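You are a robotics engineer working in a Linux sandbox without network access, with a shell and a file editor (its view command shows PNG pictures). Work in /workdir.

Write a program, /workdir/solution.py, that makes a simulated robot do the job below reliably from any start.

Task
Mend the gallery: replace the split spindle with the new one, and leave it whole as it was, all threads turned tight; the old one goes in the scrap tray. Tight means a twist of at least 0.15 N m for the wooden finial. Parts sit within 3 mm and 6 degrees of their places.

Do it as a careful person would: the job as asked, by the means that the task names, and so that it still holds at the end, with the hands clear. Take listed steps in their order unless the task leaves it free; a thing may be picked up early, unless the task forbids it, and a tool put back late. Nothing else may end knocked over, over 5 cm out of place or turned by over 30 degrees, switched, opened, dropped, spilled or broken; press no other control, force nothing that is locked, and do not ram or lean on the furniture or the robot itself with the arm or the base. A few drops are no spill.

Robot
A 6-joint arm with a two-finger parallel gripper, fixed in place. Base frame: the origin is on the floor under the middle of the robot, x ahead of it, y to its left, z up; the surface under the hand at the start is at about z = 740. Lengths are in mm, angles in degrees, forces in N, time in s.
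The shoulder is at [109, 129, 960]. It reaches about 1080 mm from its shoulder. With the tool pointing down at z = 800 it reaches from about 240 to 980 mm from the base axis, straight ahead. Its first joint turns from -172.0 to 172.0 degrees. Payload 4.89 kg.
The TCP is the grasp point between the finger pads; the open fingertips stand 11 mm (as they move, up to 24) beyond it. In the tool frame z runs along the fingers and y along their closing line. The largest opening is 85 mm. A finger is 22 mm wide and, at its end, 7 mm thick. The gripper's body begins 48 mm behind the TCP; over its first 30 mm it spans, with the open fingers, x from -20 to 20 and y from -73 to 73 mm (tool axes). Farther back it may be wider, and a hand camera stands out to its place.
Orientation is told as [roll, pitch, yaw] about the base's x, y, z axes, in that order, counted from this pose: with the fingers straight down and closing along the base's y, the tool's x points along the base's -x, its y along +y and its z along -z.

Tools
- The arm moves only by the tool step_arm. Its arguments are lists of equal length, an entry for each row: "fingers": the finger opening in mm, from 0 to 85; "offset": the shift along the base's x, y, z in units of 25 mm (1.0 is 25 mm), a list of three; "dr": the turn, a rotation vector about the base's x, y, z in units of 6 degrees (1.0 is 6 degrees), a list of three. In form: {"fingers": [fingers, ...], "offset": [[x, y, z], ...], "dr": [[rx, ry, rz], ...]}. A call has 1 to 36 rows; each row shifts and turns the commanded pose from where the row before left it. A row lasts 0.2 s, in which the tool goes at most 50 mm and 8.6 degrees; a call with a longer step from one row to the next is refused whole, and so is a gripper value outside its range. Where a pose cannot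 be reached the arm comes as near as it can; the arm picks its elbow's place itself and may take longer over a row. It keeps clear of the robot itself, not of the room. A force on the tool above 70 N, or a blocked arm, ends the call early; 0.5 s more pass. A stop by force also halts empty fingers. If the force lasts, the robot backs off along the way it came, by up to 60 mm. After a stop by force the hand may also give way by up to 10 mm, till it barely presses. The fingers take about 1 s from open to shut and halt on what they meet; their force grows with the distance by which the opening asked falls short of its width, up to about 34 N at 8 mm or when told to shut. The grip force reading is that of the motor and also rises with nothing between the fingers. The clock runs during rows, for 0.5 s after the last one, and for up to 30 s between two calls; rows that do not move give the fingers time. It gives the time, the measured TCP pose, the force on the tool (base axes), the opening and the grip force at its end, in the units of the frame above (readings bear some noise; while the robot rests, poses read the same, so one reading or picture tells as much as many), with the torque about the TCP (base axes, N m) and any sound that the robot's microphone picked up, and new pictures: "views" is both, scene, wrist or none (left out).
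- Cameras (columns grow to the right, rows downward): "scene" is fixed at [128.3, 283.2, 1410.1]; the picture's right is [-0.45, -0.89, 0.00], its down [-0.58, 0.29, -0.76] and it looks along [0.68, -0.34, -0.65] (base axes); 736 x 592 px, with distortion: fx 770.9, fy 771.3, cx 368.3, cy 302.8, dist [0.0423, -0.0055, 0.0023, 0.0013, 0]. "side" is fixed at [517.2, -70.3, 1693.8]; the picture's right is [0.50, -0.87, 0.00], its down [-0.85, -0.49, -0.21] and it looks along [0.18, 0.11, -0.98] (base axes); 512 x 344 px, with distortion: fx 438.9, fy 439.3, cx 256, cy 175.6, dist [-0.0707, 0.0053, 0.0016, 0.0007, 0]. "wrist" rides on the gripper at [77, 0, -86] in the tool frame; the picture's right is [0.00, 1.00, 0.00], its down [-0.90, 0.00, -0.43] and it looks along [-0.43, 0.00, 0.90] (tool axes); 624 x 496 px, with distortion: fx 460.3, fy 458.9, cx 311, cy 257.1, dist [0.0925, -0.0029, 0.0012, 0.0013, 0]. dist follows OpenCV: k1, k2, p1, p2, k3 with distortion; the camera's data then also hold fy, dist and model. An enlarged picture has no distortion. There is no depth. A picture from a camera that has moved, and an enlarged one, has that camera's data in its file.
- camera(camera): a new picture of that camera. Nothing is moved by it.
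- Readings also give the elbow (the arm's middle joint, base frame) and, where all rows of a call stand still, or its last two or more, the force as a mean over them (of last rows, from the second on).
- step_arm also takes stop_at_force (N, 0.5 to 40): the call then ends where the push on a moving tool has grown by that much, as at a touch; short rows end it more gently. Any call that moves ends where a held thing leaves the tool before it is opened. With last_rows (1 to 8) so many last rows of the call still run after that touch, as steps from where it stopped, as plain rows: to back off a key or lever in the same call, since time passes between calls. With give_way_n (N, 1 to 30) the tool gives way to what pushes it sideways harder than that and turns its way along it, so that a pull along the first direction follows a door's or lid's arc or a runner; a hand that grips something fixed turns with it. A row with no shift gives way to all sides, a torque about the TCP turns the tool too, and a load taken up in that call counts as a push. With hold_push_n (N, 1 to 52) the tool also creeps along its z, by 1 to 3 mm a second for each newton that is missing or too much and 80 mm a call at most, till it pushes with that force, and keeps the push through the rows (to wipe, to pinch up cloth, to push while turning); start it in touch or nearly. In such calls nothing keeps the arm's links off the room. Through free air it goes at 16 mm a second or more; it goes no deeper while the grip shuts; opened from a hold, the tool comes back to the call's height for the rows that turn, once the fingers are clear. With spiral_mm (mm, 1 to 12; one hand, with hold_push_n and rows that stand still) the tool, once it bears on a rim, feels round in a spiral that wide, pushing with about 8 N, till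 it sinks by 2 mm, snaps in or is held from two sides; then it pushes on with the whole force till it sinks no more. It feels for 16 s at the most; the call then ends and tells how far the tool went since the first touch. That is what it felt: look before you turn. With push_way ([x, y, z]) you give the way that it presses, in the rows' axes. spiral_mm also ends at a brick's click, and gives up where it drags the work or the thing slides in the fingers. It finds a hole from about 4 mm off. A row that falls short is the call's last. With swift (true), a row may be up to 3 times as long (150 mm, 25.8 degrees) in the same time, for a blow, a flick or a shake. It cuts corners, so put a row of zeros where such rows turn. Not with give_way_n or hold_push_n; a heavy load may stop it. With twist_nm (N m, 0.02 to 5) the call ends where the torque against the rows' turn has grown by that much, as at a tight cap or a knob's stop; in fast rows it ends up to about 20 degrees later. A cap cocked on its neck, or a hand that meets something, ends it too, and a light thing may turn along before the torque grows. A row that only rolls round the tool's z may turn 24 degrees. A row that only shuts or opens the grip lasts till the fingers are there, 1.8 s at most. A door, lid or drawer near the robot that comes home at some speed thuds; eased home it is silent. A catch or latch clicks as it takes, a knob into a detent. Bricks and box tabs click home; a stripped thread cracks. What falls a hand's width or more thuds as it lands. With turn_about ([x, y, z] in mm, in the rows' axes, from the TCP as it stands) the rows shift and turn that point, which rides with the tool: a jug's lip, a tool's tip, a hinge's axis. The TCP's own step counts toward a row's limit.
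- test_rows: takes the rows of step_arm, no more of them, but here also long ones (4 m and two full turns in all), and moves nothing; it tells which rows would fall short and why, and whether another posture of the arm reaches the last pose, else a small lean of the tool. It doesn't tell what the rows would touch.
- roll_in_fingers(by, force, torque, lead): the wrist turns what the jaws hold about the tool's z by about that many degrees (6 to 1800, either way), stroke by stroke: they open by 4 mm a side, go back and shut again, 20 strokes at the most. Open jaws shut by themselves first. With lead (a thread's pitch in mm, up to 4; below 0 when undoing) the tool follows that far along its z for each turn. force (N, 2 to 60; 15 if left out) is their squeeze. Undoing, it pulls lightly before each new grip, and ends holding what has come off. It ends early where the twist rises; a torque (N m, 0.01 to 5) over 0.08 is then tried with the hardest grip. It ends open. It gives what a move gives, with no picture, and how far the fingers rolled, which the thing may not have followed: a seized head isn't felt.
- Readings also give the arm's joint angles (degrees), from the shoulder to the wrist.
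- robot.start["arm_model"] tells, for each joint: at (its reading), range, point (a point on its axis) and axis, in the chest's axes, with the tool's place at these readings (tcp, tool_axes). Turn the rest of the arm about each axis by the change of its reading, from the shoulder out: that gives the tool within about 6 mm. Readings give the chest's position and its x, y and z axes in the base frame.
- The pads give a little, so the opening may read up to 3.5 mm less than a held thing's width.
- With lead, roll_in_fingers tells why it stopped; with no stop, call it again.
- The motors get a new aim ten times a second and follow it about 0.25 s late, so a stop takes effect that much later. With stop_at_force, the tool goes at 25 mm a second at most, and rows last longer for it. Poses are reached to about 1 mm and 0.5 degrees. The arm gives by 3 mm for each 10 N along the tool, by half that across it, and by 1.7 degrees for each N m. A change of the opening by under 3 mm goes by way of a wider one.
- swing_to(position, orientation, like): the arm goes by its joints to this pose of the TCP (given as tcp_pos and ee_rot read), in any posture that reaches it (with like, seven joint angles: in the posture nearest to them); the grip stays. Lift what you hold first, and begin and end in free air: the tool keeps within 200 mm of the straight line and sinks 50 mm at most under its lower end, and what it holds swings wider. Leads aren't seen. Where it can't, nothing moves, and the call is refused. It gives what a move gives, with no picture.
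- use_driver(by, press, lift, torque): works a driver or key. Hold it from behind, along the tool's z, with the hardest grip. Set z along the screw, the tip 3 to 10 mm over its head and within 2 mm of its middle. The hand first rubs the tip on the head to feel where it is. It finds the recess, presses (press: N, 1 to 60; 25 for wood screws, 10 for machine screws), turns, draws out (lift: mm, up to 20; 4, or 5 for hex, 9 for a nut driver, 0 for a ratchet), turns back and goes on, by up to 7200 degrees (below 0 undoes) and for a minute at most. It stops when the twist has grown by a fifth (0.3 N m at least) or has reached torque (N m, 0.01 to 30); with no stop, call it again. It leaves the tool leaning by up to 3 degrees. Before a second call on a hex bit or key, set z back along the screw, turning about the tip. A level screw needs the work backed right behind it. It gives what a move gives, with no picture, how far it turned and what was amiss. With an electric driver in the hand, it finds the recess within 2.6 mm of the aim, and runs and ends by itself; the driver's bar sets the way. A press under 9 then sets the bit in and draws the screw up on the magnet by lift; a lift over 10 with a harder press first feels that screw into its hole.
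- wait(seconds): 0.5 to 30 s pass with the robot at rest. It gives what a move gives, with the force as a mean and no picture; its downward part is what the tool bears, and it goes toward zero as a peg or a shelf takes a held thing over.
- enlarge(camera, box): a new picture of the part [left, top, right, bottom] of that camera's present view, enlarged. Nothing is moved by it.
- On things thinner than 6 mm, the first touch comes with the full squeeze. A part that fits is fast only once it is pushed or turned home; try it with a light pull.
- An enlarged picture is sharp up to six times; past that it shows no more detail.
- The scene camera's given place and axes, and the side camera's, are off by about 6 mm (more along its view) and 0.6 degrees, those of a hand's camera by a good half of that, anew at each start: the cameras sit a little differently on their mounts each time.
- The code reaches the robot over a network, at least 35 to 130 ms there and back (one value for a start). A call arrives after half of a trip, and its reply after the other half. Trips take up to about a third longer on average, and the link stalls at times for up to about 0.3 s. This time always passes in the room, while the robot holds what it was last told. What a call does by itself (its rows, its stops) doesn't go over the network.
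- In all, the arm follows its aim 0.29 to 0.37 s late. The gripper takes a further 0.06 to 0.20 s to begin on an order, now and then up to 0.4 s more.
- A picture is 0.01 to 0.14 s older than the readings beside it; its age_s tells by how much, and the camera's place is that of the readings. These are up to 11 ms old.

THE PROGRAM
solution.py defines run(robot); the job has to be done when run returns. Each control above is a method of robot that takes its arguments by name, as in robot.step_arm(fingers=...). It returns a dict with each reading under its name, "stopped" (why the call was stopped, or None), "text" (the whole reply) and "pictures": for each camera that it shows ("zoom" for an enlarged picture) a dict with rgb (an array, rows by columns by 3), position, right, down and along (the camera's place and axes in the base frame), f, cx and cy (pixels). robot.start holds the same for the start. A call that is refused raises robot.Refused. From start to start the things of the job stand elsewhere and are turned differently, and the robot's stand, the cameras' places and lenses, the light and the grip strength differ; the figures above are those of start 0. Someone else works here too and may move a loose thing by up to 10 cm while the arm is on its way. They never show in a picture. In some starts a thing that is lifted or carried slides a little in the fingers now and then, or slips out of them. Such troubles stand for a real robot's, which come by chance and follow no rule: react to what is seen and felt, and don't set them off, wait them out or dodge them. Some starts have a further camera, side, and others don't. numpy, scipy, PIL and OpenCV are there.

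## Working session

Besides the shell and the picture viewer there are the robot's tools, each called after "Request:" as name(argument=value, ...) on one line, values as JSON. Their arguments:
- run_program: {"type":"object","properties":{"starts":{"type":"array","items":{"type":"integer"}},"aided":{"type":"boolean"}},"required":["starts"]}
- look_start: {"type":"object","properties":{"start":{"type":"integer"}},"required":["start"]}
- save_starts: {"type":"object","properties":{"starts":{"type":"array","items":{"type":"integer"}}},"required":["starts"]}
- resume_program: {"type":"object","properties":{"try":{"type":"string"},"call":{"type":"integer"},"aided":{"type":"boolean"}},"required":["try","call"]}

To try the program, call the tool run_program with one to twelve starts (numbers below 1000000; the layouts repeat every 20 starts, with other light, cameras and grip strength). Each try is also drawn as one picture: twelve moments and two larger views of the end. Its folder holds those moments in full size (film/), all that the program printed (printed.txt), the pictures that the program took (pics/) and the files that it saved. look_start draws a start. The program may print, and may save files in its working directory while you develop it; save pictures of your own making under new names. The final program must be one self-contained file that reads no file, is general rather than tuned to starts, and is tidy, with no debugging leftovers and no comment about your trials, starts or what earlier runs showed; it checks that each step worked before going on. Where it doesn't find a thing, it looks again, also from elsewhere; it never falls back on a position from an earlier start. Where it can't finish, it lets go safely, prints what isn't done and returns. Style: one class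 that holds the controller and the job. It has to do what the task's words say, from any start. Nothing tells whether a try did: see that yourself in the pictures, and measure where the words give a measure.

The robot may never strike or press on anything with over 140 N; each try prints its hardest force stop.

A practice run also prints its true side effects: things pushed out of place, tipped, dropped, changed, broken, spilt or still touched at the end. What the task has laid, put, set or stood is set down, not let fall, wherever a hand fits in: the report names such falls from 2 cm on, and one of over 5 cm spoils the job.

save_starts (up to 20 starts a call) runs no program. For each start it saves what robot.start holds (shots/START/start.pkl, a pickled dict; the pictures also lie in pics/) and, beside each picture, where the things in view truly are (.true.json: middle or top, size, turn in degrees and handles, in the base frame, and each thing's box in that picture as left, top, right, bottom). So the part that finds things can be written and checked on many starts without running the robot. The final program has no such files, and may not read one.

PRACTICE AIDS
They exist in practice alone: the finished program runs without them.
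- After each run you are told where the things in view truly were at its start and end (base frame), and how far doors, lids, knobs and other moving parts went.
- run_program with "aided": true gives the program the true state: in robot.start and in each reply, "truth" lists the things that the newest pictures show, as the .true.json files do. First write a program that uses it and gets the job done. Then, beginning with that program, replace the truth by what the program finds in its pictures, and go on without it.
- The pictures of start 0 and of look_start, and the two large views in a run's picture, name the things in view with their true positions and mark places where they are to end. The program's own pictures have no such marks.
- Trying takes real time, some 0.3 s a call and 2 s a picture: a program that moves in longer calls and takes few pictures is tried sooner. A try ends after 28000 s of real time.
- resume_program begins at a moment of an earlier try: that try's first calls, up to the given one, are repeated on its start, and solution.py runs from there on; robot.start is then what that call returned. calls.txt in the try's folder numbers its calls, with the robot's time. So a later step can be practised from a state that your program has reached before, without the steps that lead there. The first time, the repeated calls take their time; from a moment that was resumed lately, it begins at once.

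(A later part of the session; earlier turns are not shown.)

View /workdir/m.png

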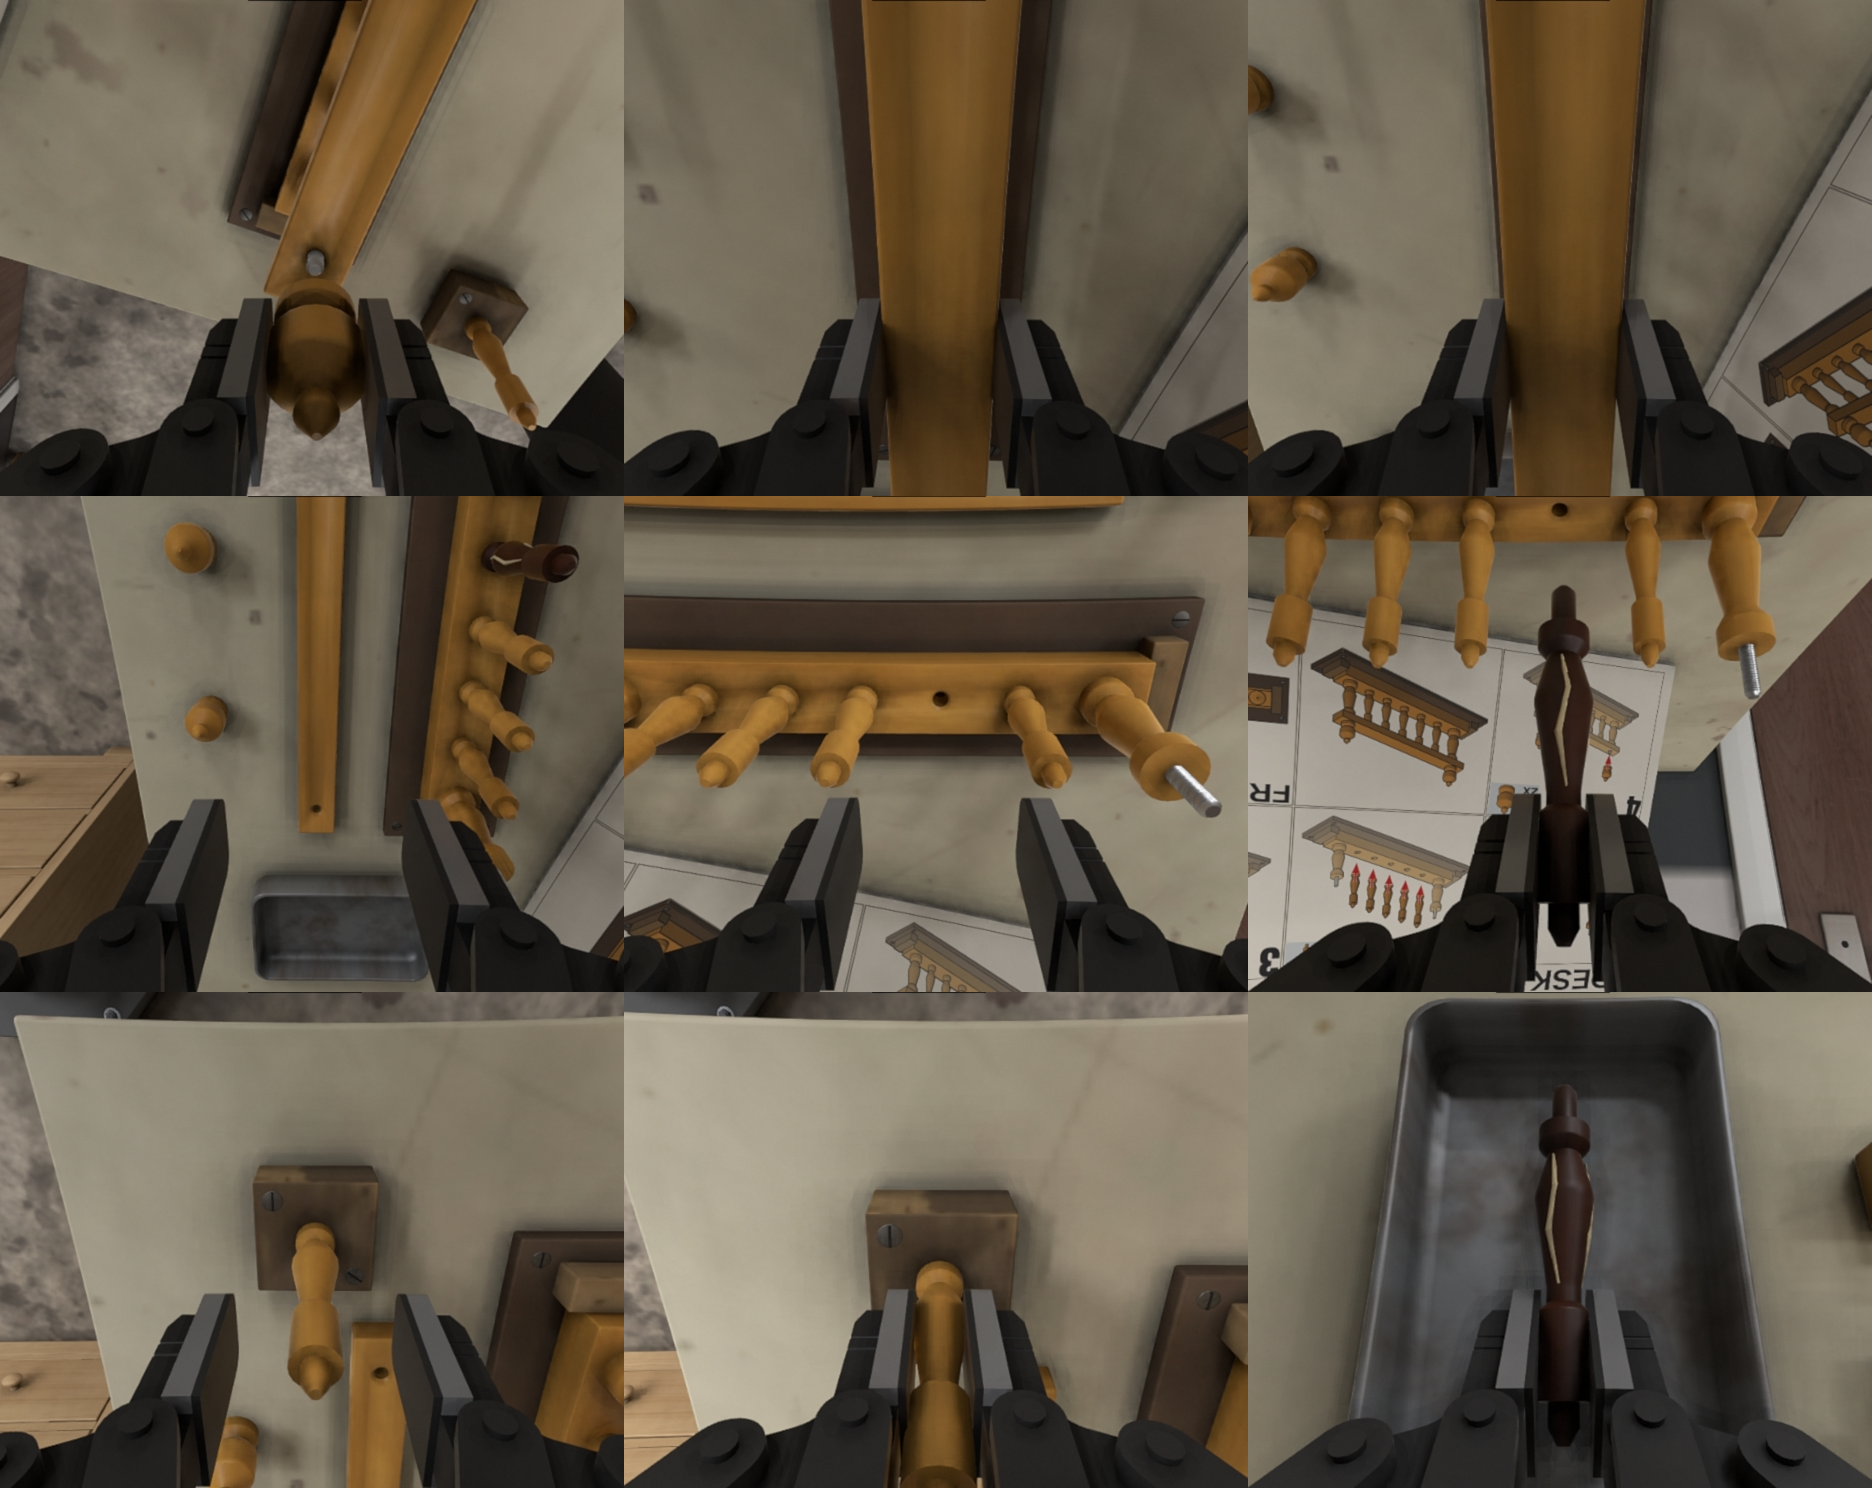

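```bash
mkdir -p /workdir/src && cd /workdir && cat > src/a_geometry.py <<'E'
"""Mend the desk gallery: swap its split spindle for the spare one.

Lengths are in mm, angles in degrees. A pose is a 4 x 4 matrix in the base
frame. The gallery's frame has x along its rails, y away from the robot and
its origin on the table. A shape is a list of convex point sets.
"""
from types import SimpleNamespace

import cv2
import numpy as np
from scipy.optimize import least_squares
from scipy.spatial.transform import Rotation

inv = np.linalg.inv
norm = np.linalg.norm
UP = np.array([0.0, 0.0, 1.0])
STILL = np.zeros(3)


# ---------------------------------------------------------------- geometry

def pose(at=STILL, yaw=0.0, pitch=0.0, roll=0.0):
    result = np.eye(4)
    result[:3, :3] = Rotation.from_euler("xyz", [roll, pitch, yaw], degrees=True).as_matrix()
    result[:3, 3] = at
    return result


def nudge(six):
    """The pose of a shift and a rotation vector."""
    result = np.eye(4)
    result[:3, :3] = Rotation.from_rotvec(six[3:], degrees=True).as_matrix()
    result[:3, 3] = six[:3]
    return result


def turn_between(first, second):
    """The rotation vector, in base axes, from one pose to another."""
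    return Rotation.from_matrix(second[:3, :3] @ first[:3, :3].T).as_rotvec(degrees=True)


def apply(frame, points):
    return np.asarray(points, float) @ frame[:3, :3].T + frame[:3, 3]


def shifted(frame, by):
    return pose(by) @ frame


def bearing(vector):
    return float(np.degrees(np.arctan2(vector[1], vector[0])))


def wrap(angle, period=360.0):
    return (angle + period / 2) % period - period / 2


def lattice(xs, ys, zs):
    return np.stack(np.meshgrid(xs, ys, zs, indexing="ij"), -1).reshape(-1, 3).astype(float)


def block(xs, ys, zs):
    return [lattice(xs, ys, zs)]


def lathe(profile):
    """A turned shape from (height, radius) pairs."""
    angles = np.linspace(0, 2 * np.pi, 24, endpoint=False)
    rings = [np.column_stack([r * np.cos(angles), r * np.sin(angles), np.full(24, h)])
             for h, r in profile]
    return [np.vstack(pair) for pair in zip(rings, rings[1:])]


def placed(shape, frame):
    return [apply(frame, piece) for piece in shape]

E
cat > src/b_model.py <<'E'

# --------------------------------------------------------------- the parts

TABLE_Z = 740.0
POSTS = (-110.0, 110.0)
SLOTS = (-72.0, -36.0, 0.0, 36.0, 72.0)
SLOT_Z, RAIL_Z, FINIAL_Z = 17.0, 101.0, 115.0
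TENON = 12.0

SPINDLE_PROFILE = [(0, 2), (2, 3.5), (12, 3.5), (12, 7), (17, 7), (21, 4.5), (36, 7.3), (62, 4),
                   (64.5, 7), (83.5, 7), (83.5, 3.4), (88, 3.4), (92, 1.5)]
FINIAL_PROFILE = [(0, 10.5), (3, 10.5), (6, 8), (11, 12), (23, 12), (30, 4), (34, 5.5), (41, 1)]
POST_PROFILE = [(29, 11), (36, 11), (40, 7), (54, 11), (84, 6.5), (92, 11), (101, 11)]
SPINDLE = lathe(SPINDLE_PROFILE)
FINIAL = lathe(FINIAL_PROFILE)
RAIL = block((-130, 130), (-13, 13), (0, 14))
FRAME = block((-130, 130), (-17, 17), (9, 29)) + [
    piece for x in POSTS for piece in placed(lathe(POST_PROFILE), pose((x, 0, 0)))]
GALLERY = (FRAME + placed(RAIL, pose((0, 0, RAIL_Z)))
           + [piece for x in POSTS for piece in placed(FINIAL, pose((x, 0, FINIAL_Z)))]
           + [piece for x in SLOTS for piece in placed(SPINDLE, pose((x, 0, SLOT_Z)))])


def fingertip(opening):
    """How far the fingertips stand beyond the TCP."""
    return 24.0 - 13.0 * (max(opening - 8.0, 0.0) / 77.0) ** 2


def finger_shape(opening):
    """What the fingers hide from the wrist camera, in the hand's frame (z up the fingers)."""
    tip, gap = -fingertip(opening), opening / 2
    return [piece for side in (-1, 1) for piece in
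            block((-11, 11), (side * gap, side * (gap + 8)), (tip, tip + 40))
            + block((-15, 15), (side * (gap + 3), side * (gap + 24)), (tip + 10, 50))
            + block((-20, 20), (side * (gap + 3), side * 80), (tip + 42, 55))]

E
cat > src/c_vision.py <<'E'

# ------------------------------------------------------------------ vision

def make_view(picture, mount):
    """An undistorted picture with its camera; mount corrects the camera's given pose."""
    rgb = picture["rgb"].astype(np.float32)
    lens = np.array([[picture["f"], 0, picture["cx"]],
                     [0, picture.get("fy", picture["f"]), picture["cy"]], [0, 0, 1]], float)
    hidden = np.zeros(rgb.shape[:2], np.uint8)
    if picture.get("dist") is not None:
        maps = cv2.initUndistortRectifyMap(lens, np.array(picture["dist"], float), None, lens,
                                           rgb.shape[1::-1], cv2.CV_32FC1)
        rgb = cv2.remap(rgb, *maps, cv2.INTER_CUBIC, borderMode=cv2.BORDER_REPLICATE).clip(0, 255)
        hidden = cv2.remap(hidden, *maps, cv2.INTER_NEAREST, borderValue=1)
    hidden[:2] = hidden[-2:] = hidden[:, :2] = hidden[:, -2:] = 1
    given = np.eye(4)
    given[:3] = np.column_stack([picture[key] for key in ("right", "down", "along", "position")])
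    given[:3, :3] = Rotation.from_matrix(given[:3, :3]).as_matrix()

    rgb = cv2.GaussianBlur(rgb, (0, 0), 0.8)
    logs = np.log(rgb + 5)
    warm, red = logs[..., 0] - logs[..., 2], logs[..., 0] - logs[..., 1]
    dull = (warm < 0.5) & (rgb[..., 1] >= np.percentile(rgb[..., 1][warm < 0.5], 60))
    cast = np.median(warm[dull])
    return SimpleNamespace(
        lens=lens, given=given, pose=given @ mount, hidden=hidden, rgb=rgb, wood=warm - cast > 0.48,
        warm=warm - cast, red=red - np.median(red[dull]),
        light=logs[..., 1] - np.median(logs[..., 1][dull]),
        chroma=rgb[..., 0] - np.float32(np.exp(cast)) * rgb[..., 2])


def to_pixels(view, local):
    """Pixels of points given in the camera's frame."""
    depth = np.maximum(local[..., 2:], 1.0)
    return local[..., :2] / depth * np.diag(view.lens)[:2] + view.lens[:2, 2]


def project(view, points):
    return to_pixels(view, apply(inv(view.pose), points))


def on_level(view, pixel, z):
    """Where a pixel's ray meets the height z."""
    ray = view.pose[:3, :3] @ inv(view.lens) @ np.append(pixel, 1.0)
    return view.pose[:3, 3] + ray * (z - view.pose[2, 3]) / min(ray[2], -1e-3)


def sample(image, pixels, outside=0.0):
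    """An image's values at any array of pixels."""
    count = pixels.size // 2
    flat = np.zeros((-(-max(count, 1) // 1024) * 1024, 2), np.float32)
    flat[:count] = pixels.reshape(-1, 2).clip(-9, 9000)
    values = cv2.remap(np.asarray(image, np.float32), flat.reshape(-1, 1024, 2), None,
                       cv2.INTER_LINEAR, borderValue=outside)
    return values.ravel()[:count].reshape(pixels.shape[:-1])


def grown(mask, by):
    disc = cv2.getStructuringElement(cv2.MORPH_ELLIPSE, (2 * by + 1, 2 * by + 1))
    return cv2.dilate(mask.astype(np.uint8), disc) > 0


def hulls(view, shape, frame):
    """The corners of each piece's outline, as points of the shape and as pixels."""
    to_camera = inv(view.pose) @ frame
    for piece in shape:
        local = apply(to_camera, piece)
        if local[:, 2].min() > 5:
            pixels = to_pixels(view, local)
            order = cv2.convexHull(pixels.astype(np.float32), returnPoints=False).ravel()
            yield piece[order], pixels[order]


def silhouette(view, shape, frame=np.eye(4)):
    mask = np.zeros(view.hidden.shape, np.uint8)
    for _, pixels in hulls(view, shape, frame):
        cv2.fillConvexPoly(mask, np.round(pixels * 8).astype(np.int32), 1, shift=3)
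    return mask > 0


def outline(view, shape, frame, cover):
    """Points of a shape that lie on its visible outline, with their normals in the picture."""
    points, normals = [np.zeros((0, 3))], [np.zeros((0, 2))]
    for corners, pixels in hulls(view, shape, frame):
        sides = np.roll(pixels, -1, 0) - pixels
        lengths = norm(sides, axis=1) + 1e-6
        ends = np.cumsum(lengths)
        along = np.arange(1.5, min(ends[-1], 9000), 3.0)
        side = np.searchsorted(ends, along)
        back = ((ends[side] - along) / lengths[side])[:, None]
        points.append(corners[side] * back + np.roll(corners, -1, 0)[side] * (1 - back))
        normals.append((sides[:, ::-1] * (1, -1) / lengths[:, None])[side])
    points, normals = np.vstack(points), np.vstack(normals)
    pixels = project(view, apply(frame, points))
    own = silhouette(view, shape, frame)
    free = sample(cover, pixels, 1) == 0
    for step in (2.0, 4.0):
        free &= sample(own, pixels + step * normals) < 0.3
    return points[free], normals[free]


def wood_edges(view, pixels, normals, reach):
    """The nearest clear step from wood to something else along each normal."""
    steps = np.arange(-reach - 3, reach + 3.1, 0.5)
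    rays = pixels[:, None] + steps[:, None] * normals[:, None]
    chroma, warm = sample(view.chroma, rays), sample(view.warm, rays)
    fall = chroma[:, 4:-8] - chroma[:, 8:-4]
    offsets = steps[6:-6]
    fitting = (warm[:, :-12] > 0.42) & (warm[:, 12:] < 0.42) & (sample(view.hidden, rays, 1)[:, 12:] == 0)
    best = np.argmax(fall * fitting * np.exp(-0.5 * (offsets / reach) ** 2), 1)
    near = np.abs(offsets - offsets[best][:, None]) <= 1.5
    rows = np.arange(len(best))
    weights = np.maximum(fall - 0.5 * fall[rows, best][:, None], 0) * near + 1e-9
    found = fitting[rows, best] & (fall[rows, best] > 4)
    return pixels + ((weights @ offsets) / weights.sum(1))[:, None] * normals, found


def fit(views, shape, start, spread, reaches=(8, 4, 2.5, 2.5), others=(), mount_spread=np.zeros(6)):
    """Fit a shape's outline to the wood in the views.

    spread and mount_spread say how far the shape's pose and the camera's mount may be off
    (0 holds that axis). others is the shape of the wood around it. The views take the new mount.
    Returns the pose and the share of the outline that lies on an edge.
    """
    scale = np.concatenate([spread, mount_spread, [1.0]])
    free = scale > 0
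    values = np.zeros(13)
    cameras = [view.pose for view in views]
    share = 0.0

    def misses(scaled, matches):
        values[free] = scaled * scale[free]
        frame, mount = start @ nudge(values[:6]), nudge(values[6:12])
        return np.concatenate([
            np.sum((to_pixels(view, apply(inv(camera @ mount) @ frame, points)) - edges) * normals, 1)
            + values[12] for view, camera, (points, normals, edges) in zip(views, cameras, matches)])

    def costs(scaled, matches, reach):
        miss = misses(scaled, matches)
        return np.concatenate([miss / np.sqrt(1 + (miss / (0.3 * reach)) ** 2), 1.5 * scaled])

    for reach in reaches:
        frame, matches, count = start @ nudge(values[:6]), [], 0
        for view in views:
            cover = grown(view.hidden | silhouette(view, others), 3)
            points, normals = outline(view, shape, frame, cover)
            edges, found = wood_edges(view, project(view, apply(frame, points)), normals, reach)
            matches.append((points[found], normals[found], edges[found]))
            count += len(points)
        if sum(len(match[0]) for match in matches) < 12:
            return start, 0.0
        best = least_squares(costs, values[free] / scale[free], args=(matches, reach), max_nfev=25)
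        share = np.sum(np.abs(misses(best.x, matches)) < 1.5) / count
        for view, camera in zip(views, cameras):
            view.pose = camera @ nudge(values[6:12])
    return start @ nudge(values[:6]), share


def overlap(view, shape, frame, others=(), mask=None):
    """How well a shape's silhouette agrees with the wood at and around it, from 0 to 1."""
    own = silhouette(view, shape, frame)
    margin = int(np.clip(8 * view.lens[0, 0] / norm(frame[:3, 3] - view.pose[:3, 3]), 3, 25))
    region = grown(own, margin) & ~grown(view.hidden | silhouette(view, others), 2)
    mask = view.wood if mask is None else mask
    return np.sum(own & mask & region) / (np.sum((own | mask) & region) + 20)


def match(view, image, probes, weights, centres, yaws):
    """The poses at which weighted probe points score best on an image, the best first."""
    to_camera = inv(view.pose)
    local = apply(to_camera, centres).astype(np.float32)
    found = []
    for yaw in yaws:
        offsets = (probes @ (to_camera @ pose(yaw=yaw))[:3, :3].T).astype(np.float32)
        scores = sample(image, to_pixels(view, local[:, None] + offsets)) @ weights
        found.append((scores.max(), pose(centres[scores.argmax()], yaw)))
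    return sorted(found, key=lambda item: -item[0])


def around(point, radius, step):
    offsets = np.arange(-radius, radius + 1e-6, step)
    return lattice(offsets, offsets, [0]) + point


def find_gallery(view, centres, yaws):
    """The gallery's pose as one view shows it, and how sure that is."""
    wood = view.wood.astype(np.float32)
    size = view.lens[0, 0] / max(view.pose[2, 3] - TABLE_Z, 150) * 0.8
    thin = cv2.GaussianBlur(wood, (0, 0), 4 * size) - cv2.GaussianBlur(wood, (0, 0), 40 * size)
    centres = centres[sample(thin, project(view, centres + (0, 0, RAIL_Z + 7))) > 0.1]
    if not len(centres):
        return None, 0.0
    probes = np.vstack([lattice(np.linspace(-122, 122, 11), [0], [22, RAIL_Z + 7]),
                        lattice(POSTS, [0], [50, 70, 90, FINIAL_Z + 12, FINIAL_Z + 22])])
    best = (None, 0.0)
    for _, start in match(view, thin, probes, np.ones(len(probes)), centres, yaws)[:4]:
        frame, _ = fit([view], GALLERY, start, (15, 15, 0, 0, 0, 6), (12 * size, 6 * size, 3))
        best = max(best, (frame, overlap(view, GALLERY, frame)), key=lambda item: item[1])
    frame, quality = best
    if frame is not None and frame[:3, 1] @ frame[:3, 3] < 0:
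        frame = frame @ pose(yaw=180)
    return frame, quality

E
cat > dev/lib.py <<'E'
import sys,glob,json,pickle,types,time,os
import numpy as np, cv2
src=''.join(open(f).read() for f in sorted(glob.glob('/workdir/src/[a-z]_*.py')))
S=types.ModuleType('S'); exec(compile(src,'S','exec'),S.__dict__)
np.set_printoptions(suppress=True,precision=2,linewidth=170)
def truth(s):
    al=[]
    for f in glob.glob(f'/workdir/shots/{s%20}/pics/*.true.json')+glob.glob(f'/workdir/shots/{s%20+20}/pics/*.true.json'): al+=json.load(open(f))['things']
    rail=[t for t in al if t['name']=='gallery hand rail'][0]
    R=S.pose(yaw=rail['yaw']); ab=S.apply(S.inv(R),rail['centre'])
    ab=np.array([round((ab[0]-20)/50)*50+20,round((ab[1]-5)/50)*50+5,740])
    G=R@S.pose(ab)
    t=[t for t in al if t['name']=='scrap tray' and 'top' in t][0]
    return G,S.pose(t['top'][:2]+[740],t['yaw'])
def draw(view,shape,frame,scale=1,img=None,col=(0,255,0)):
    im=np.clip(view.rgb[:,:,::-1]*1.4,0,255).astype(np.uint8).copy() if img is None else img
    if img is None: im=cv2.resize(im,None,fx=scale,fy=scale,interpolation=cv2.INTER_CUBIC)
    p,n=S.outline(view,shape,frame,view.hidden)
    for q in S.project(view,S.apply(frame,p)):
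        cv2.circle(im,tuple(np.round(((q+.5)*scale-.5)*8).astype(int).tolist()),4,col,-1,shift=3)
    return im
def grid(ims,nc,out='/workdir/m.png'):
    H=max(i.shape[0] for i in ims);W=max(i.shape[1] for i in ims)
    M=np.zeros((H*((len(ims)+nc-1)//nc),W*nc,3),np.uint8)
    for k,i in enumerate(ims): M[k//nc*H:k//nc*H+i.shape[0],k%nc*W:k%nc*W+i.shape[1]]=i
    cv2.imwrite(out,M)
E
cat > dev/t1.py <<'E'
from lib import *
for s in range(40):
    st=pickle.load(open(f'/workdir/shots/{s}/start.pkl','rb')); G,_=truth(s)
    out=[]
    for c in ('scene','side'):
        if c not in st['pictures']: continue
        t=time.time()
        v=S.make_view(st['pictures'][c],np.eye(4))
        F,q=S.find_gallery(v,S.around((0,0,740),1100,8),np.arange(0,180,4))
        if F is None: out.append('none'); continue
        D=S.inv(G)@F
        out.append(f"{c} q={q:.2f} d={D[:2,3].round(1)} yaw={S.bearing(D[:,0]):.1f} {time.time()-t:.1f}s")
    print(s,*out,sep=' | ')
E
cd dev && python t1.py
```

```text
0 | scene q=0.94 d=[3.6 2.6] yaw=0.1 0.5s | side q=0.86 d=[-1.2  1.7] yaw=0.1 0.2s
1 | scene q=0.95 d=[  9.5 -10. ] yaw=0.3 0.5s | side q=0.92 d=[-2.8  3.4] yaw=0.3 0.3s
2 | scene q=0.89 d=[ 22.  -10.9] yaw=-0.8 0.3s | side q=0.89 d=[-2.  -2.2] yaw=-0.3 0.2s
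3 | scene q=0.68 d=[-845.9  131.2] yaw=-20.5 0.4s | side q=0.91 d=[ 5.1 -1.2] yaw=0.4 0.2s
4 | scene q=0.92 d=[ 3.5 -2.8] yaw=0.3 0.5s | side q=0.89 d=[-2.4  2.9] yaw=-0.0 0.3s
5 | scene q=0.93 d=[ -3.2 -12.5] yaw=-0.7 0.4s | side q=0.90 d=[-0.1  5.5] yaw=0.0 0.3s
6 | scene q=0.89 d=[ -6.7 -10.1] yaw=0.1 0.4s | side q=0.89 d=[-2.9  3.1] yaw=0.6 0.3s
7 | scene q=0.92 d=[ 2.2 -8.3] yaw=-0.8 0.3s | side q=0.89 d=[-7.4 -1.3] yaw=-0.4 0.4s
8 | scene q=0.91 d=[-22.4   2.5] yaw=-0.5 0.6s | side q=0.93 d=[-0.2  6.1] yaw=0.0 0.4s
9 | scene q=0.65 d=[-681.6 -113.4] yaw=-19.6 0.6s | side q=0.91 d=[2.4 6.9] yaw=0.1 0.4s
10 | scene q=0.91 d=[-11.6  11.1] yaw=0.6 0.6s | side q=0.89 d=[-7.3 -5. ] yaw=0.3 0.4s
11 | scene q=0.94 d=[ 9.2 10.3] yaw=0.4 0.6s | side q=0.90 d=[-4.1 -2.1] yaw=-0.5 0.3s
12 | scene q=0.91 d=[ 13.8 -19.2] yaw=0.5 0.4s | side q=0.91 d=[-1.8  3. ] yaw=-0.1 0.3s
13 | scene q=0.66 d=[-638.    82.1] yaw=-26.0 0.6s | side q=0.90 d=[-3.2  1.8] yaw=-0.1 0.4s
14 | scene q=0.92 d=[ 0.9 -4.1] yaw=0.5 0.4s | side q=0.75 d=[ 249.  -299.1] yaw=10.0 0.5s
15 | scene q=0.88 d=[  4.9 -12.1] yaw=0.4 0.4s | side q=0.91 d=[5.2 4.8] yaw=-0.0 0.2s
16 | scene q=0.72 d=[-844.7  186.2] yaw=-22.8 0.4s | side q=0.92 d=[-5.4  4.3] yaw=0.0 0.2s
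17 | scene q=0.91 d=[-10.2   4. ] yaw=0.1 0.4s | side q=0.92 d=[0.8 3.6] yaw=-0.1 0.2s
18 | scene q=0.92 d=[ 1.4 -5.5] yaw=-0.4 0.2s | side q=0.90 d=[-1.   4.6] yaw=-0.1 0.3s
19 | scene q=0.89 d=[ 3.6 12.5] yaw=-0.8 0.5s | side q=0.93 d=[2.7 4.1] yaw=-0.1 0.2s
20 | scene q=0.89 d=[-0.3 -1.3] yaw=-0.5 0.4s | side q=0.58 d=[-706.4 -126.7] yaw=-22.7 0.3s
21 | scene q=0.51 d=[-752.5  -64.7] yaw=-17.9 0.3s | side q=0.89 d=[-13.6   3.7] yaw=0.2 0.2s
22 | scene q=0.93 d=[3.9 7.2] yaw=-0.2 0.4s | side q=0.90 d=[-6.4  3.7] yaw=-0.2 0.2s
23 | scene q=0.94 d=[-1.6  6.5] yaw=-0.1 0.3s | side q=0.67 d=[-957.6  220.2] yaw=-24.4 0.3s
24 | scene q=0.87 d=[0.6 2.5] yaw=0.2 0.4s | side q=0.89 d=[-2.8  9. ] yaw=0.0 0.2s
25 | scene q=0.62 d=[-603.9 -163.8] yaw=-20.2 0.5s | side q=0.93 d=[-5.9  1.7] yaw=-0.0 0.3s
26 | scene q=0.91 d=[ -5.5 -21.3] yaw=-0.1 0.5s | side q=0.93 d=[3.4 3.2] yaw=-0.1 0.3s
27 | scene q=0.90 d=[-13.6  12.1] yaw=-0.1 0.6s | side q=0.92 d=[3.6 1.7] yaw=0.3 0.2s
28 | scene q=0.63 d=[-820.   208.6] yaw=-20.1 0.6s | side q=0.88 d=[  4.4 -11. ] yaw=-0.1 0.4s
29 | scene q=0.65 d=[-906.4  209.8] yaw=-19.4 0.5s | side q=0.90 d=[0.7 2.1] yaw=-0.0 0.2s
30 | scene q=0.91 d=[-16.8  -1.9] yaw=0.6 0.4s | side q=0.88 d=[-5.6 -5.2] yaw=0.3 0.2s
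31 | scene q=0.63 d=[-799.5  168.7] yaw=-26.2 0.4s | side q=0.92 d=[-2.   4.7] yaw=0.2 0.2s
32 | scene q=0.69 d=[-538.6   -9.2] yaw=-27.0 0.4s | side q=0.93 d=[ 3.  10.8] yaw=0.1 0.3s
33 | scene q=0.89 d=[-10.    3.6] yaw=0.1 0.4s | side q=0.90 d=[1.  7.1] yaw=0.1 0.2s
34 | scene q=0.92 d=[ 16.3 -12. ] yaw=-0.4 0.3s | side q=0.91 d=[-9.7 -0.7] yaw=-0.1 0.2s
35 | scene q=0.63 d=[-860.5  256.1] yaw=-21.0 0.3s | side q=0.92 d=[ 1.5 -1.8] yaw=-0.1 0.2s
36 | scene q=0.91 d=[-9.2  3.8] yaw=0.4 0.4s | side q=0.81 d=[3.9 1.5] yaw=0.1 0.3s
37 | scene q=0.91 d=[-6.5 16.5] yaw=-0.0 0.3s | side q=0.70 d=[-40.1   2.9] yaw=0.7 0.3s
38 | scene q=0.67 d=[-789.   136.1] yaw=-23.3 0.5s | side q=0.92 d=[-8.8  2.7] yaw=-0.3 0.3s
39 | scene q=0.60 d=[-752.9  180.4] yaw=-20.5 0.6s | side q=0.90 d=[-7.5  9.9] yaw=-0.1 0.3s
```

```bash
cd /workdir && python - <<'E'
f='src/c_vision.py'; s=open(f).read()
a=s.index('def match('); b=s.index('def around(')
s=s[:a]+'''def match(view, image, probes, weights, centres, yaws, count=1):
    """Scores and poses, well apart and the best first, of weighted probe points on an image."""
    to_camera = inv(view.pose)
    local = apply(to_camera, centres).astype(np.float32)
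    table = []
    for yaw in yaws:
        offsets = (probes @ (to_camera @ pose(yaw=yaw))[:3, :3].T).astype(np.float32)
        table.append(sample(image, to_pixels(view, local[:, None] + offsets)) @ weights)
    scores, turns, found = np.max(table, 0), np.argmax(table, 0), []
    while len(found) < count and np.isfinite(scores.max()):
        best = scores.argmax()
        found.append((scores[best], pose(centres[best], yaws[turns[best]])))
        scores[norm(centres - centres[best], axis=1) < 50] = -np.inf
    return found


'''+s[b:]
s=s.replace("centres, yaws)[:4]:","centres, yaws, 12):")
s=s.replace("""        frame, _ = fit([view], GALLERY, start, (15, 15, 0, 0, 0, 6), (12 * size, 6 * size, 3))
        best = max(best, (frame, overlap(view, GALLERY, frame)), key=lambda item: item[1])""","""        frame, share = fit([view], GALLERY, start, (15, 15, 0, 0, 0, 6), (12 * size, 6 * size, 3))
        best = max(best, (frame, share * overlap(view, GALLERY, frame)), key=lambda item: item[1])""")
open(f,'w').write(s)
E
cd dev && python t1.py
```

```text
0 | scene q=0.84 d=[3.5 2.6] yaw=0.1 0.9s | side q=0.74 d=[-1.1  1.7] yaw=0.0 0.6s
1 | scene q=0.88 d=[ 10.1 -10. ] yaw=0.3 0.8s | side q=0.88 d=[-2.6  3.5] yaw=0.3 0.7s
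2 | scene q=0.63 d=[ 22.  -10.8] yaw=-0.8 0.9s | side q=0.86 d=[-2.  -2.2] yaw=-0.3 0.6s
3 | scene q=0.74 d=[-1.2 -6.8] yaw=0.2 0.9s | side q=0.89 d=[ 5.2 -1. ] yaw=0.3 0.7s
4 | scene q=0.79 d=[ 3.6 -2.9] yaw=0.4 0.8s | side q=0.87 d=[-2.2  2.8] yaw=0.1 0.6s
5 | scene q=0.79 d=[ -3.2 -12.5] yaw=-0.7 0.7s | side q=0.88 d=[-0.1  5.6] yaw=-0.0 0.6s
6 | scene q=0.79 d=[ -6.7 -10.2] yaw=0.1 0.8s | side q=0.85 d=[-2.9  3.1] yaw=0.6 0.7s
7 | scene q=0.73 d=[ 2.2 -8.3] yaw=-0.8 0.8s | side q=0.87 d=[-7.3 -1.3] yaw=-0.4 0.6s
8 | scene q=0.76 d=[-22.4   2.5] yaw=-0.5 0.7s | side q=0.90 d=[0.1 6. ] yaw=0.1 0.6s
9 | scene q=0.79 d=[10.6 -4.9] yaw=0.2 0.7s | side q=0.87 d=[2.4 6.9] yaw=0.1 0.6s
10 | scene q=0.78 d=[-11.6  11.1] yaw=0.7 0.7s | side q=0.89 d=[-7.3 -5. ] yaw=0.3 0.6s
11 | scene q=0.80 d=[ 7.9 10.3] yaw=0.2 0.8s | side q=0.86 d=[-4.3 -2.1] yaw=-0.5 0.6s
12 | scene q=0.74 d=[ 13.4 -19.2] yaw=0.5 0.8s | side q=0.89 d=[-1.8  3.1] yaw=0.0 0.6s
13 | scene q=0.42 d=[-575.9   52.6] yaw=-24.2 0.9s | side q=0.88 d=[-3.2  1.9] yaw=-0.0 0.7s
14 | scene q=0.87 d=[ 0.9 -4.1] yaw=0.5 1.3s | side q=0.61 d=[-6.7  7.2] yaw=0.4 0.7s
15 | scene q=0.78 d=[  4.7 -12. ] yaw=0.4 0.8s | side q=0.87 d=[5.4 4.9] yaw=-0.2 0.6s
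16 | scene q=0.29 d=[-818.2  -10.8] yaw=-17.5 0.7s | side q=0.90 d=[-5.3  4.3] yaw=-0.1 0.6s
17 | scene q=0.83 d=[-10.2   4. ] yaw=0.1 0.7s | side q=0.88 d=[0.6 3.5] yaw=-0.1 0.6s
18 | scene q=0.87 d=[ 1.4 -5.5] yaw=-0.5 0.7s | side q=0.87 d=[-1.   4.6] yaw=-0.1 0.6s
19 | scene q=0.78 d=[ 3.6 12.5] yaw=-0.8 0.9s | side q=0.92 d=[2.7 4.1] yaw=-0.1 0.6s
20 | scene q=0.76 d=[-0.2 -1.4] yaw=-0.5 0.8s | side q=0.46 d=[-706.4 -126.7] yaw=-22.7 0.7s
21 | scene q=0.65 d=[10.7  4. ] yaw=-0.2 0.8s | side q=0.87 d=[-13.8   3.6] yaw=0.2 0.6s
22 | scene q=0.80 d=[3.9 7.2] yaw=-0.2 0.8s | side q=0.89 d=[-6.5  3.8] yaw=-0.2 0.6s
23 | scene q=0.86 d=[-1.6  6.5] yaw=-0.1 0.7s | side q=0.86 d=[-1.5 -8.8] yaw=0.3 0.7s
24 | scene q=0.71 d=[0.6 2.5] yaw=0.2 0.8s | side q=0.83 d=[-3.3  9. ] yaw=0.0 0.6s
25 | scene q=0.32 d=[-730.5 -115.9] yaw=-21.5 0.8s | side q=0.93 d=[-5.9  1.7] yaw=-0.0 0.5s
26 | scene q=0.81 d=[ -5.5 -21.3] yaw=-0.0 0.9s | side q=0.93 d=[3.4 3.2] yaw=-0.1 0.6s
27 | scene q=0.72 d=[-13.6  12.1] yaw=-0.1 0.8s | side q=0.91 d=[3.6 1.8] yaw=0.4 0.6s
28 | scene q=0.79 d=[-1.3 -5.5] yaw=0.8 0.7s | side q=0.86 d=[  4.6 -10.8] yaw=0.0 0.6s
29 | scene q=0.35 d=[-719.2  -32.8] yaw=-14.2 0.8s | side q=0.86 d=[-0.3  2.1] yaw=-0.2 0.7s
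30 | scene q=0.73 d=[-16.8  -2. ] yaw=0.6 0.8s | side q=0.84 d=[-5.6 -5.2] yaw=0.4 0.6s
31 | scene q=0.33 d=[-608.5   75.9] yaw=-23.4 0.8s | side q=0.92 d=[-1.7  4.8] yaw=0.1 0.6s
32 | scene q=0.40 d=[-539.8   -8.9] yaw=-25.8 0.8s | side q=0.90 d=[ 3.  10.8] yaw=0.1 0.6s
33 | scene q=0.78 d=[-10.1   3.6] yaw=0.2 0.8s | side q=0.89 d=[1.  7.1] yaw=0.1 0.6s
34 | scene q=0.83 d=[ 16.3 -12. ] yaw=-0.4 0.8s | side q=0.91 d=[-9.7 -0.7] yaw=-0.1 0.7s
35 | scene q=0.78 d=[ 3.  -6.7] yaw=-0.7 0.7s | side q=0.91 d=[ 1.4 -1.8] yaw=-0.1 0.5s
36 | scene q=0.71 d=[-9.3  3.8] yaw=0.4 0.8s | side q=0.49 d=[8.2 1.7] yaw=0.1 0.6s
37 | scene q=0.77 d=[-6.5 16.5] yaw=-0.0 0.7s | side q=0.43 d=[3.5 2.8] yaw=-0.3 0.4s
38 | scene q=0.50 d=[-589.5 -103.4] yaw=-16.9 0.8s | side q=0.91 d=[-8.8  2.7] yaw=-0.3 0.6s
39 | scene q=0.44 d=[-640.2  140.6] yaw=-20.1 0.9s | side q=0.89 d=[-7. 10.] yaw=-0.1 0.8s
```

```bash
cd /workdir/dev && cat > t2.py <<'E'
from lib import *
ims=[]
for s,c in ((13,'scene'),(16,'scene'),(38,'scene'),(20,'side')):
    st=pickle.load(open(f'/workdir/shots/{s}/start.pkl','rb')); G,_=truth(s)
    v=S.make_view(st['pictures'][c],np.eye(4))
    F,q=S.find_gallery(v,S.around((0,0,740),1100,8),np.arange(0,180,4))
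    ims+=[draw(v,S.GALLERY,F),cv2.cvtColor(np.clip(v.warm*255,0,255).astype(np.uint8),cv2.COLOR_GRAY2BGR)]
    ims[-1][v.wood,0]=0
grid(ims[:6],2)
E
python t2.py
```

```text
(no output)
```

View /workdir/m.png

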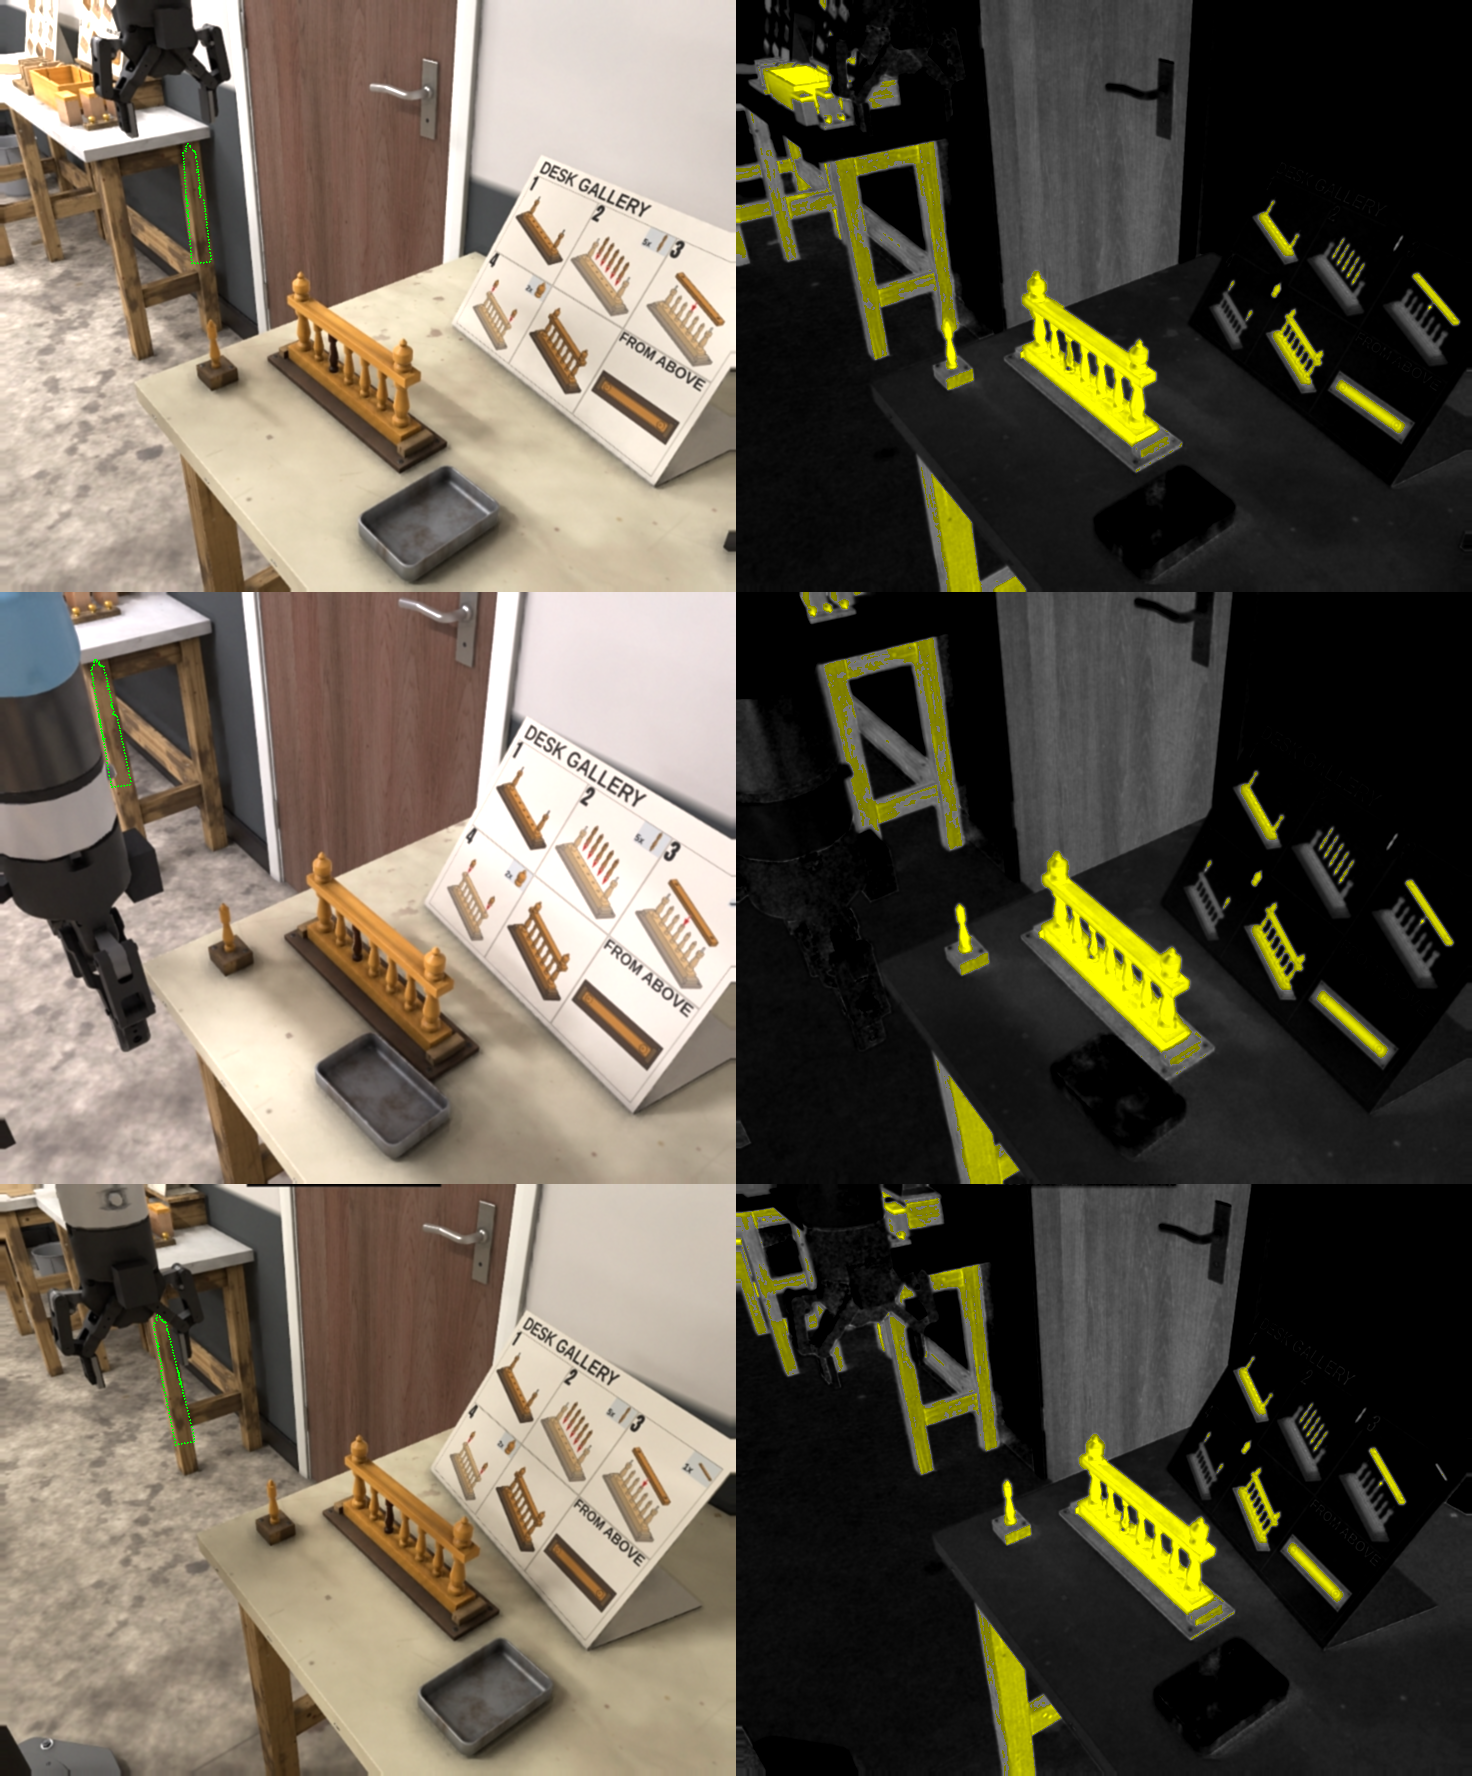

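```bash
cd /workdir && python - <<'E'
f='src/c_vision.py'; s=open(f).read()
s=s.replace("wood=warm - cast > 0.48","wood=warm - cast > 0.58")
s=s.replace("(warm[:, :-12] > 0.42) & (warm[:, 12:] < 0.42)","(warm[:, :-12] > 0.5) & (warm[:, 12:] < 0.55)")
s=s.replace("    wood = view.wood.astype(np.float32)\n","    wood = np.clip((view.warm - 0.4) / 0.6, 0, 1).astype(np.float32)\n")
open(f,'w').write(s)
E
cd dev && python t1.py
```

```text
0 | scene q=0.84 d=[3.7 2.6] yaw=0.1 0.8s | side q=0.74 d=[-1.1  1.8] yaw=0.0 0.5s
1 | scene q=0.87 d=[  9.7 -10. ] yaw=0.3 0.7s | side q=0.92 d=[-2.7  3.4] yaw=0.3 0.6s
2 | scene q=0.80 d=[ 22.  -10.8] yaw=-0.8 0.7s | side q=0.87 d=[-2.1 -2.1] yaw=-0.3 0.6s
3 | scene q=0.76 d=[-1.3 -6.7] yaw=0.1 0.8s | side q=0.90 d=[ 5.2 -1. ] yaw=0.3 0.7s
4 | scene q=0.85 d=[ 3.6 -2.8] yaw=0.4 1.3s | side q=0.88 d=[-2.2  2.9] yaw=0.1 0.6s
5 | scene q=0.83 d=[ -3.4 -12.6] yaw=-0.7 0.7s | side q=0.89 d=[-0.1  5.6] yaw=-0.0 0.6s
6 | scene q=0.81 d=[ -6.8 -10.1] yaw=0.2 0.8s | side q=0.86 d=[-2.9  3.1] yaw=0.6 0.6s
7 | scene q=0.77 d=[ 2.3 -8.3] yaw=-0.8 0.8s | side q=0.85 d=[-7.4 -1.3] yaw=-0.4 0.6s
8 | scene q=0.80 d=[-21.1   2.5] yaw=-0.4 0.7s | side q=0.91 d=[-0.1  6.1] yaw=0.1 0.5s
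9 | scene q=0.81 d=[10.7 -4.9] yaw=0.2 0.7s | side q=0.88 d=[1.8 7.1] yaw=0.1 0.5s
10 | scene q=0.78 d=[-11.6  11.1] yaw=0.6 0.7s | side q=0.89 d=[-7.3 -4.9] yaw=0.3 0.6s
11 | scene q=0.81 d=[ 7.8 10.3] yaw=0.2 0.8s | side q=0.88 d=[-4.3 -2.1] yaw=-0.5 0.5s
12 | scene q=0.74 d=[ 13.8 -19.2] yaw=0.5 0.7s | side q=0.91 d=[-1.8  3.1] yaw=0.0 0.5s
13 | scene q=0.58 d=[ 21.9 -21.9] yaw=-0.5 0.8s | side q=0.89 d=[-3.1  1.8] yaw=-0.0 0.5s
14 | scene q=0.86 d=[ 0.9 -4.1] yaw=0.5 0.7s | side q=0.82 d=[-6.8  7.1] yaw=0.5 0.7s
15 | scene q=0.79 d=[  4.9 -12.1] yaw=0.4 0.8s | side q=0.89 d=[5.3 4.9] yaw=-0.2 0.5s
16 | scene q=0.77 d=[-14.7   9.7] yaw=0.1 0.8s | side q=0.91 d=[-5.4  4.5] yaw=-0.1 0.6s
17 | scene q=0.83 d=[-10.2   4. ] yaw=0.1 0.8s | side q=0.91 d=[0.8 3.6] yaw=-0.1 0.5s
18 | scene q=0.87 d=[ 1.4 -5.5] yaw=-0.4 0.7s | side q=0.89 d=[-1.1  4.6] yaw=-0.1 0.7s
19 | scene q=0.79 d=[ 3.6 12.5] yaw=-0.9 0.8s | side q=0.92 d=[2.8 4.1] yaw=-0.2 0.5s
20 | scene q=0.74 d=[-0.3 -1.4] yaw=-0.5 0.8s | side q=0.84 d=[-5.3 13.5] yaw=-0.2 0.7s
21 | scene q=0.67 d=[10.9  4. ] yaw=-0.2 0.7s | side q=0.88 d=[-13.4   3.7] yaw=0.2 0.5s
22 | scene q=0.80 d=[3.9 7.2] yaw=-0.2 0.7s | side q=0.88 d=[-6.3  3.8] yaw=-0.2 0.5s
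23 | scene q=0.86 d=[-1.6  6.5] yaw=-0.1 0.7s | side q=0.83 d=[-0.7 -8.9] yaw=0.3 0.7s
24 | scene q=0.74 d=[1.  2.5] yaw=0.2 0.7s | side q=0.77 d=[0.9 9. ] yaw=-0.1 0.5s
25 | scene q=0.79 d=[ 10.5 -23.7] yaw=-0.4 0.7s | side q=0.92 d=[-5.9  1.9] yaw=0.0 0.5s
26 | scene q=0.85 d=[ -5.4 -21.3] yaw=-0.0 0.7s | side q=0.92 d=[3.6 3.4] yaw=-0.1 0.5s
27 | scene q=0.77 d=[-13.8  12.1] yaw=-0.1 0.7s | side q=0.91 d=[3.6 1.8] yaw=0.4 0.6s
28 | scene q=0.83 d=[-1.2 -5.5] yaw=0.8 0.7s | side q=0.88 d=[  4.9 -10.8] yaw=-0.0 0.4s
29 | scene q=0.85 d=[-7.4 -2.7] yaw=-0.1 0.7s | side q=0.85 d=[0.1 2. ] yaw=-0.1 0.6s
30 | scene q=0.75 d=[-16.8  -1.9] yaw=0.5 0.7s | side q=0.90 d=[-5.5 -5.1] yaw=0.2 0.6s
31 | scene q=0.80 d=[8.7 0.1] yaw=0.3 0.8s | side q=0.92 d=[-1.8  4.7] yaw=0.1 0.6s
32 | scene q=0.81 d=[-4.7  0.2] yaw=0.1 0.8s | side q=0.89 d=[ 2.9 10.8] yaw=0.1 0.6s
33 | scene q=0.78 d=[-10.    3.6] yaw=0.2 0.7s | side q=0.91 d=[1.1 7.1] yaw=0.1 0.6s
34 | scene q=0.84 d=[ 16.2 -12. ] yaw=-0.4 0.7s | side q=0.91 d=[-9.6 -0.7] yaw=-0.1 0.6s
35 | scene q=0.83 d=[ 3.1 -6.6] yaw=-0.7 0.7s | side q=0.91 d=[ 1.5 -1.8] yaw=-0.1 0.5s
36 | scene q=0.74 d=[-9.3  3.8] yaw=0.4 0.7s | side q=0.52 d=[8.2 1.7] yaw=0.2 0.6s
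37 | scene q=0.82 d=[-6.6 16.6] yaw=0.0 0.7s | side q=0.45 d=[5.  3.6] yaw=-0.5 0.5s
38 | scene q=0.83 d=[-3.3 -5.1] yaw=-0.0 0.8s | side q=0.89 d=[-8.7  2.8] yaw=-0.4 0.6s
39 | scene q=0.85 d=[ 1.3 -3.3] yaw=0.3 0.7s | side q=0.85 d=[-6.8  9.9] yaw=-0.1 0.5s
```

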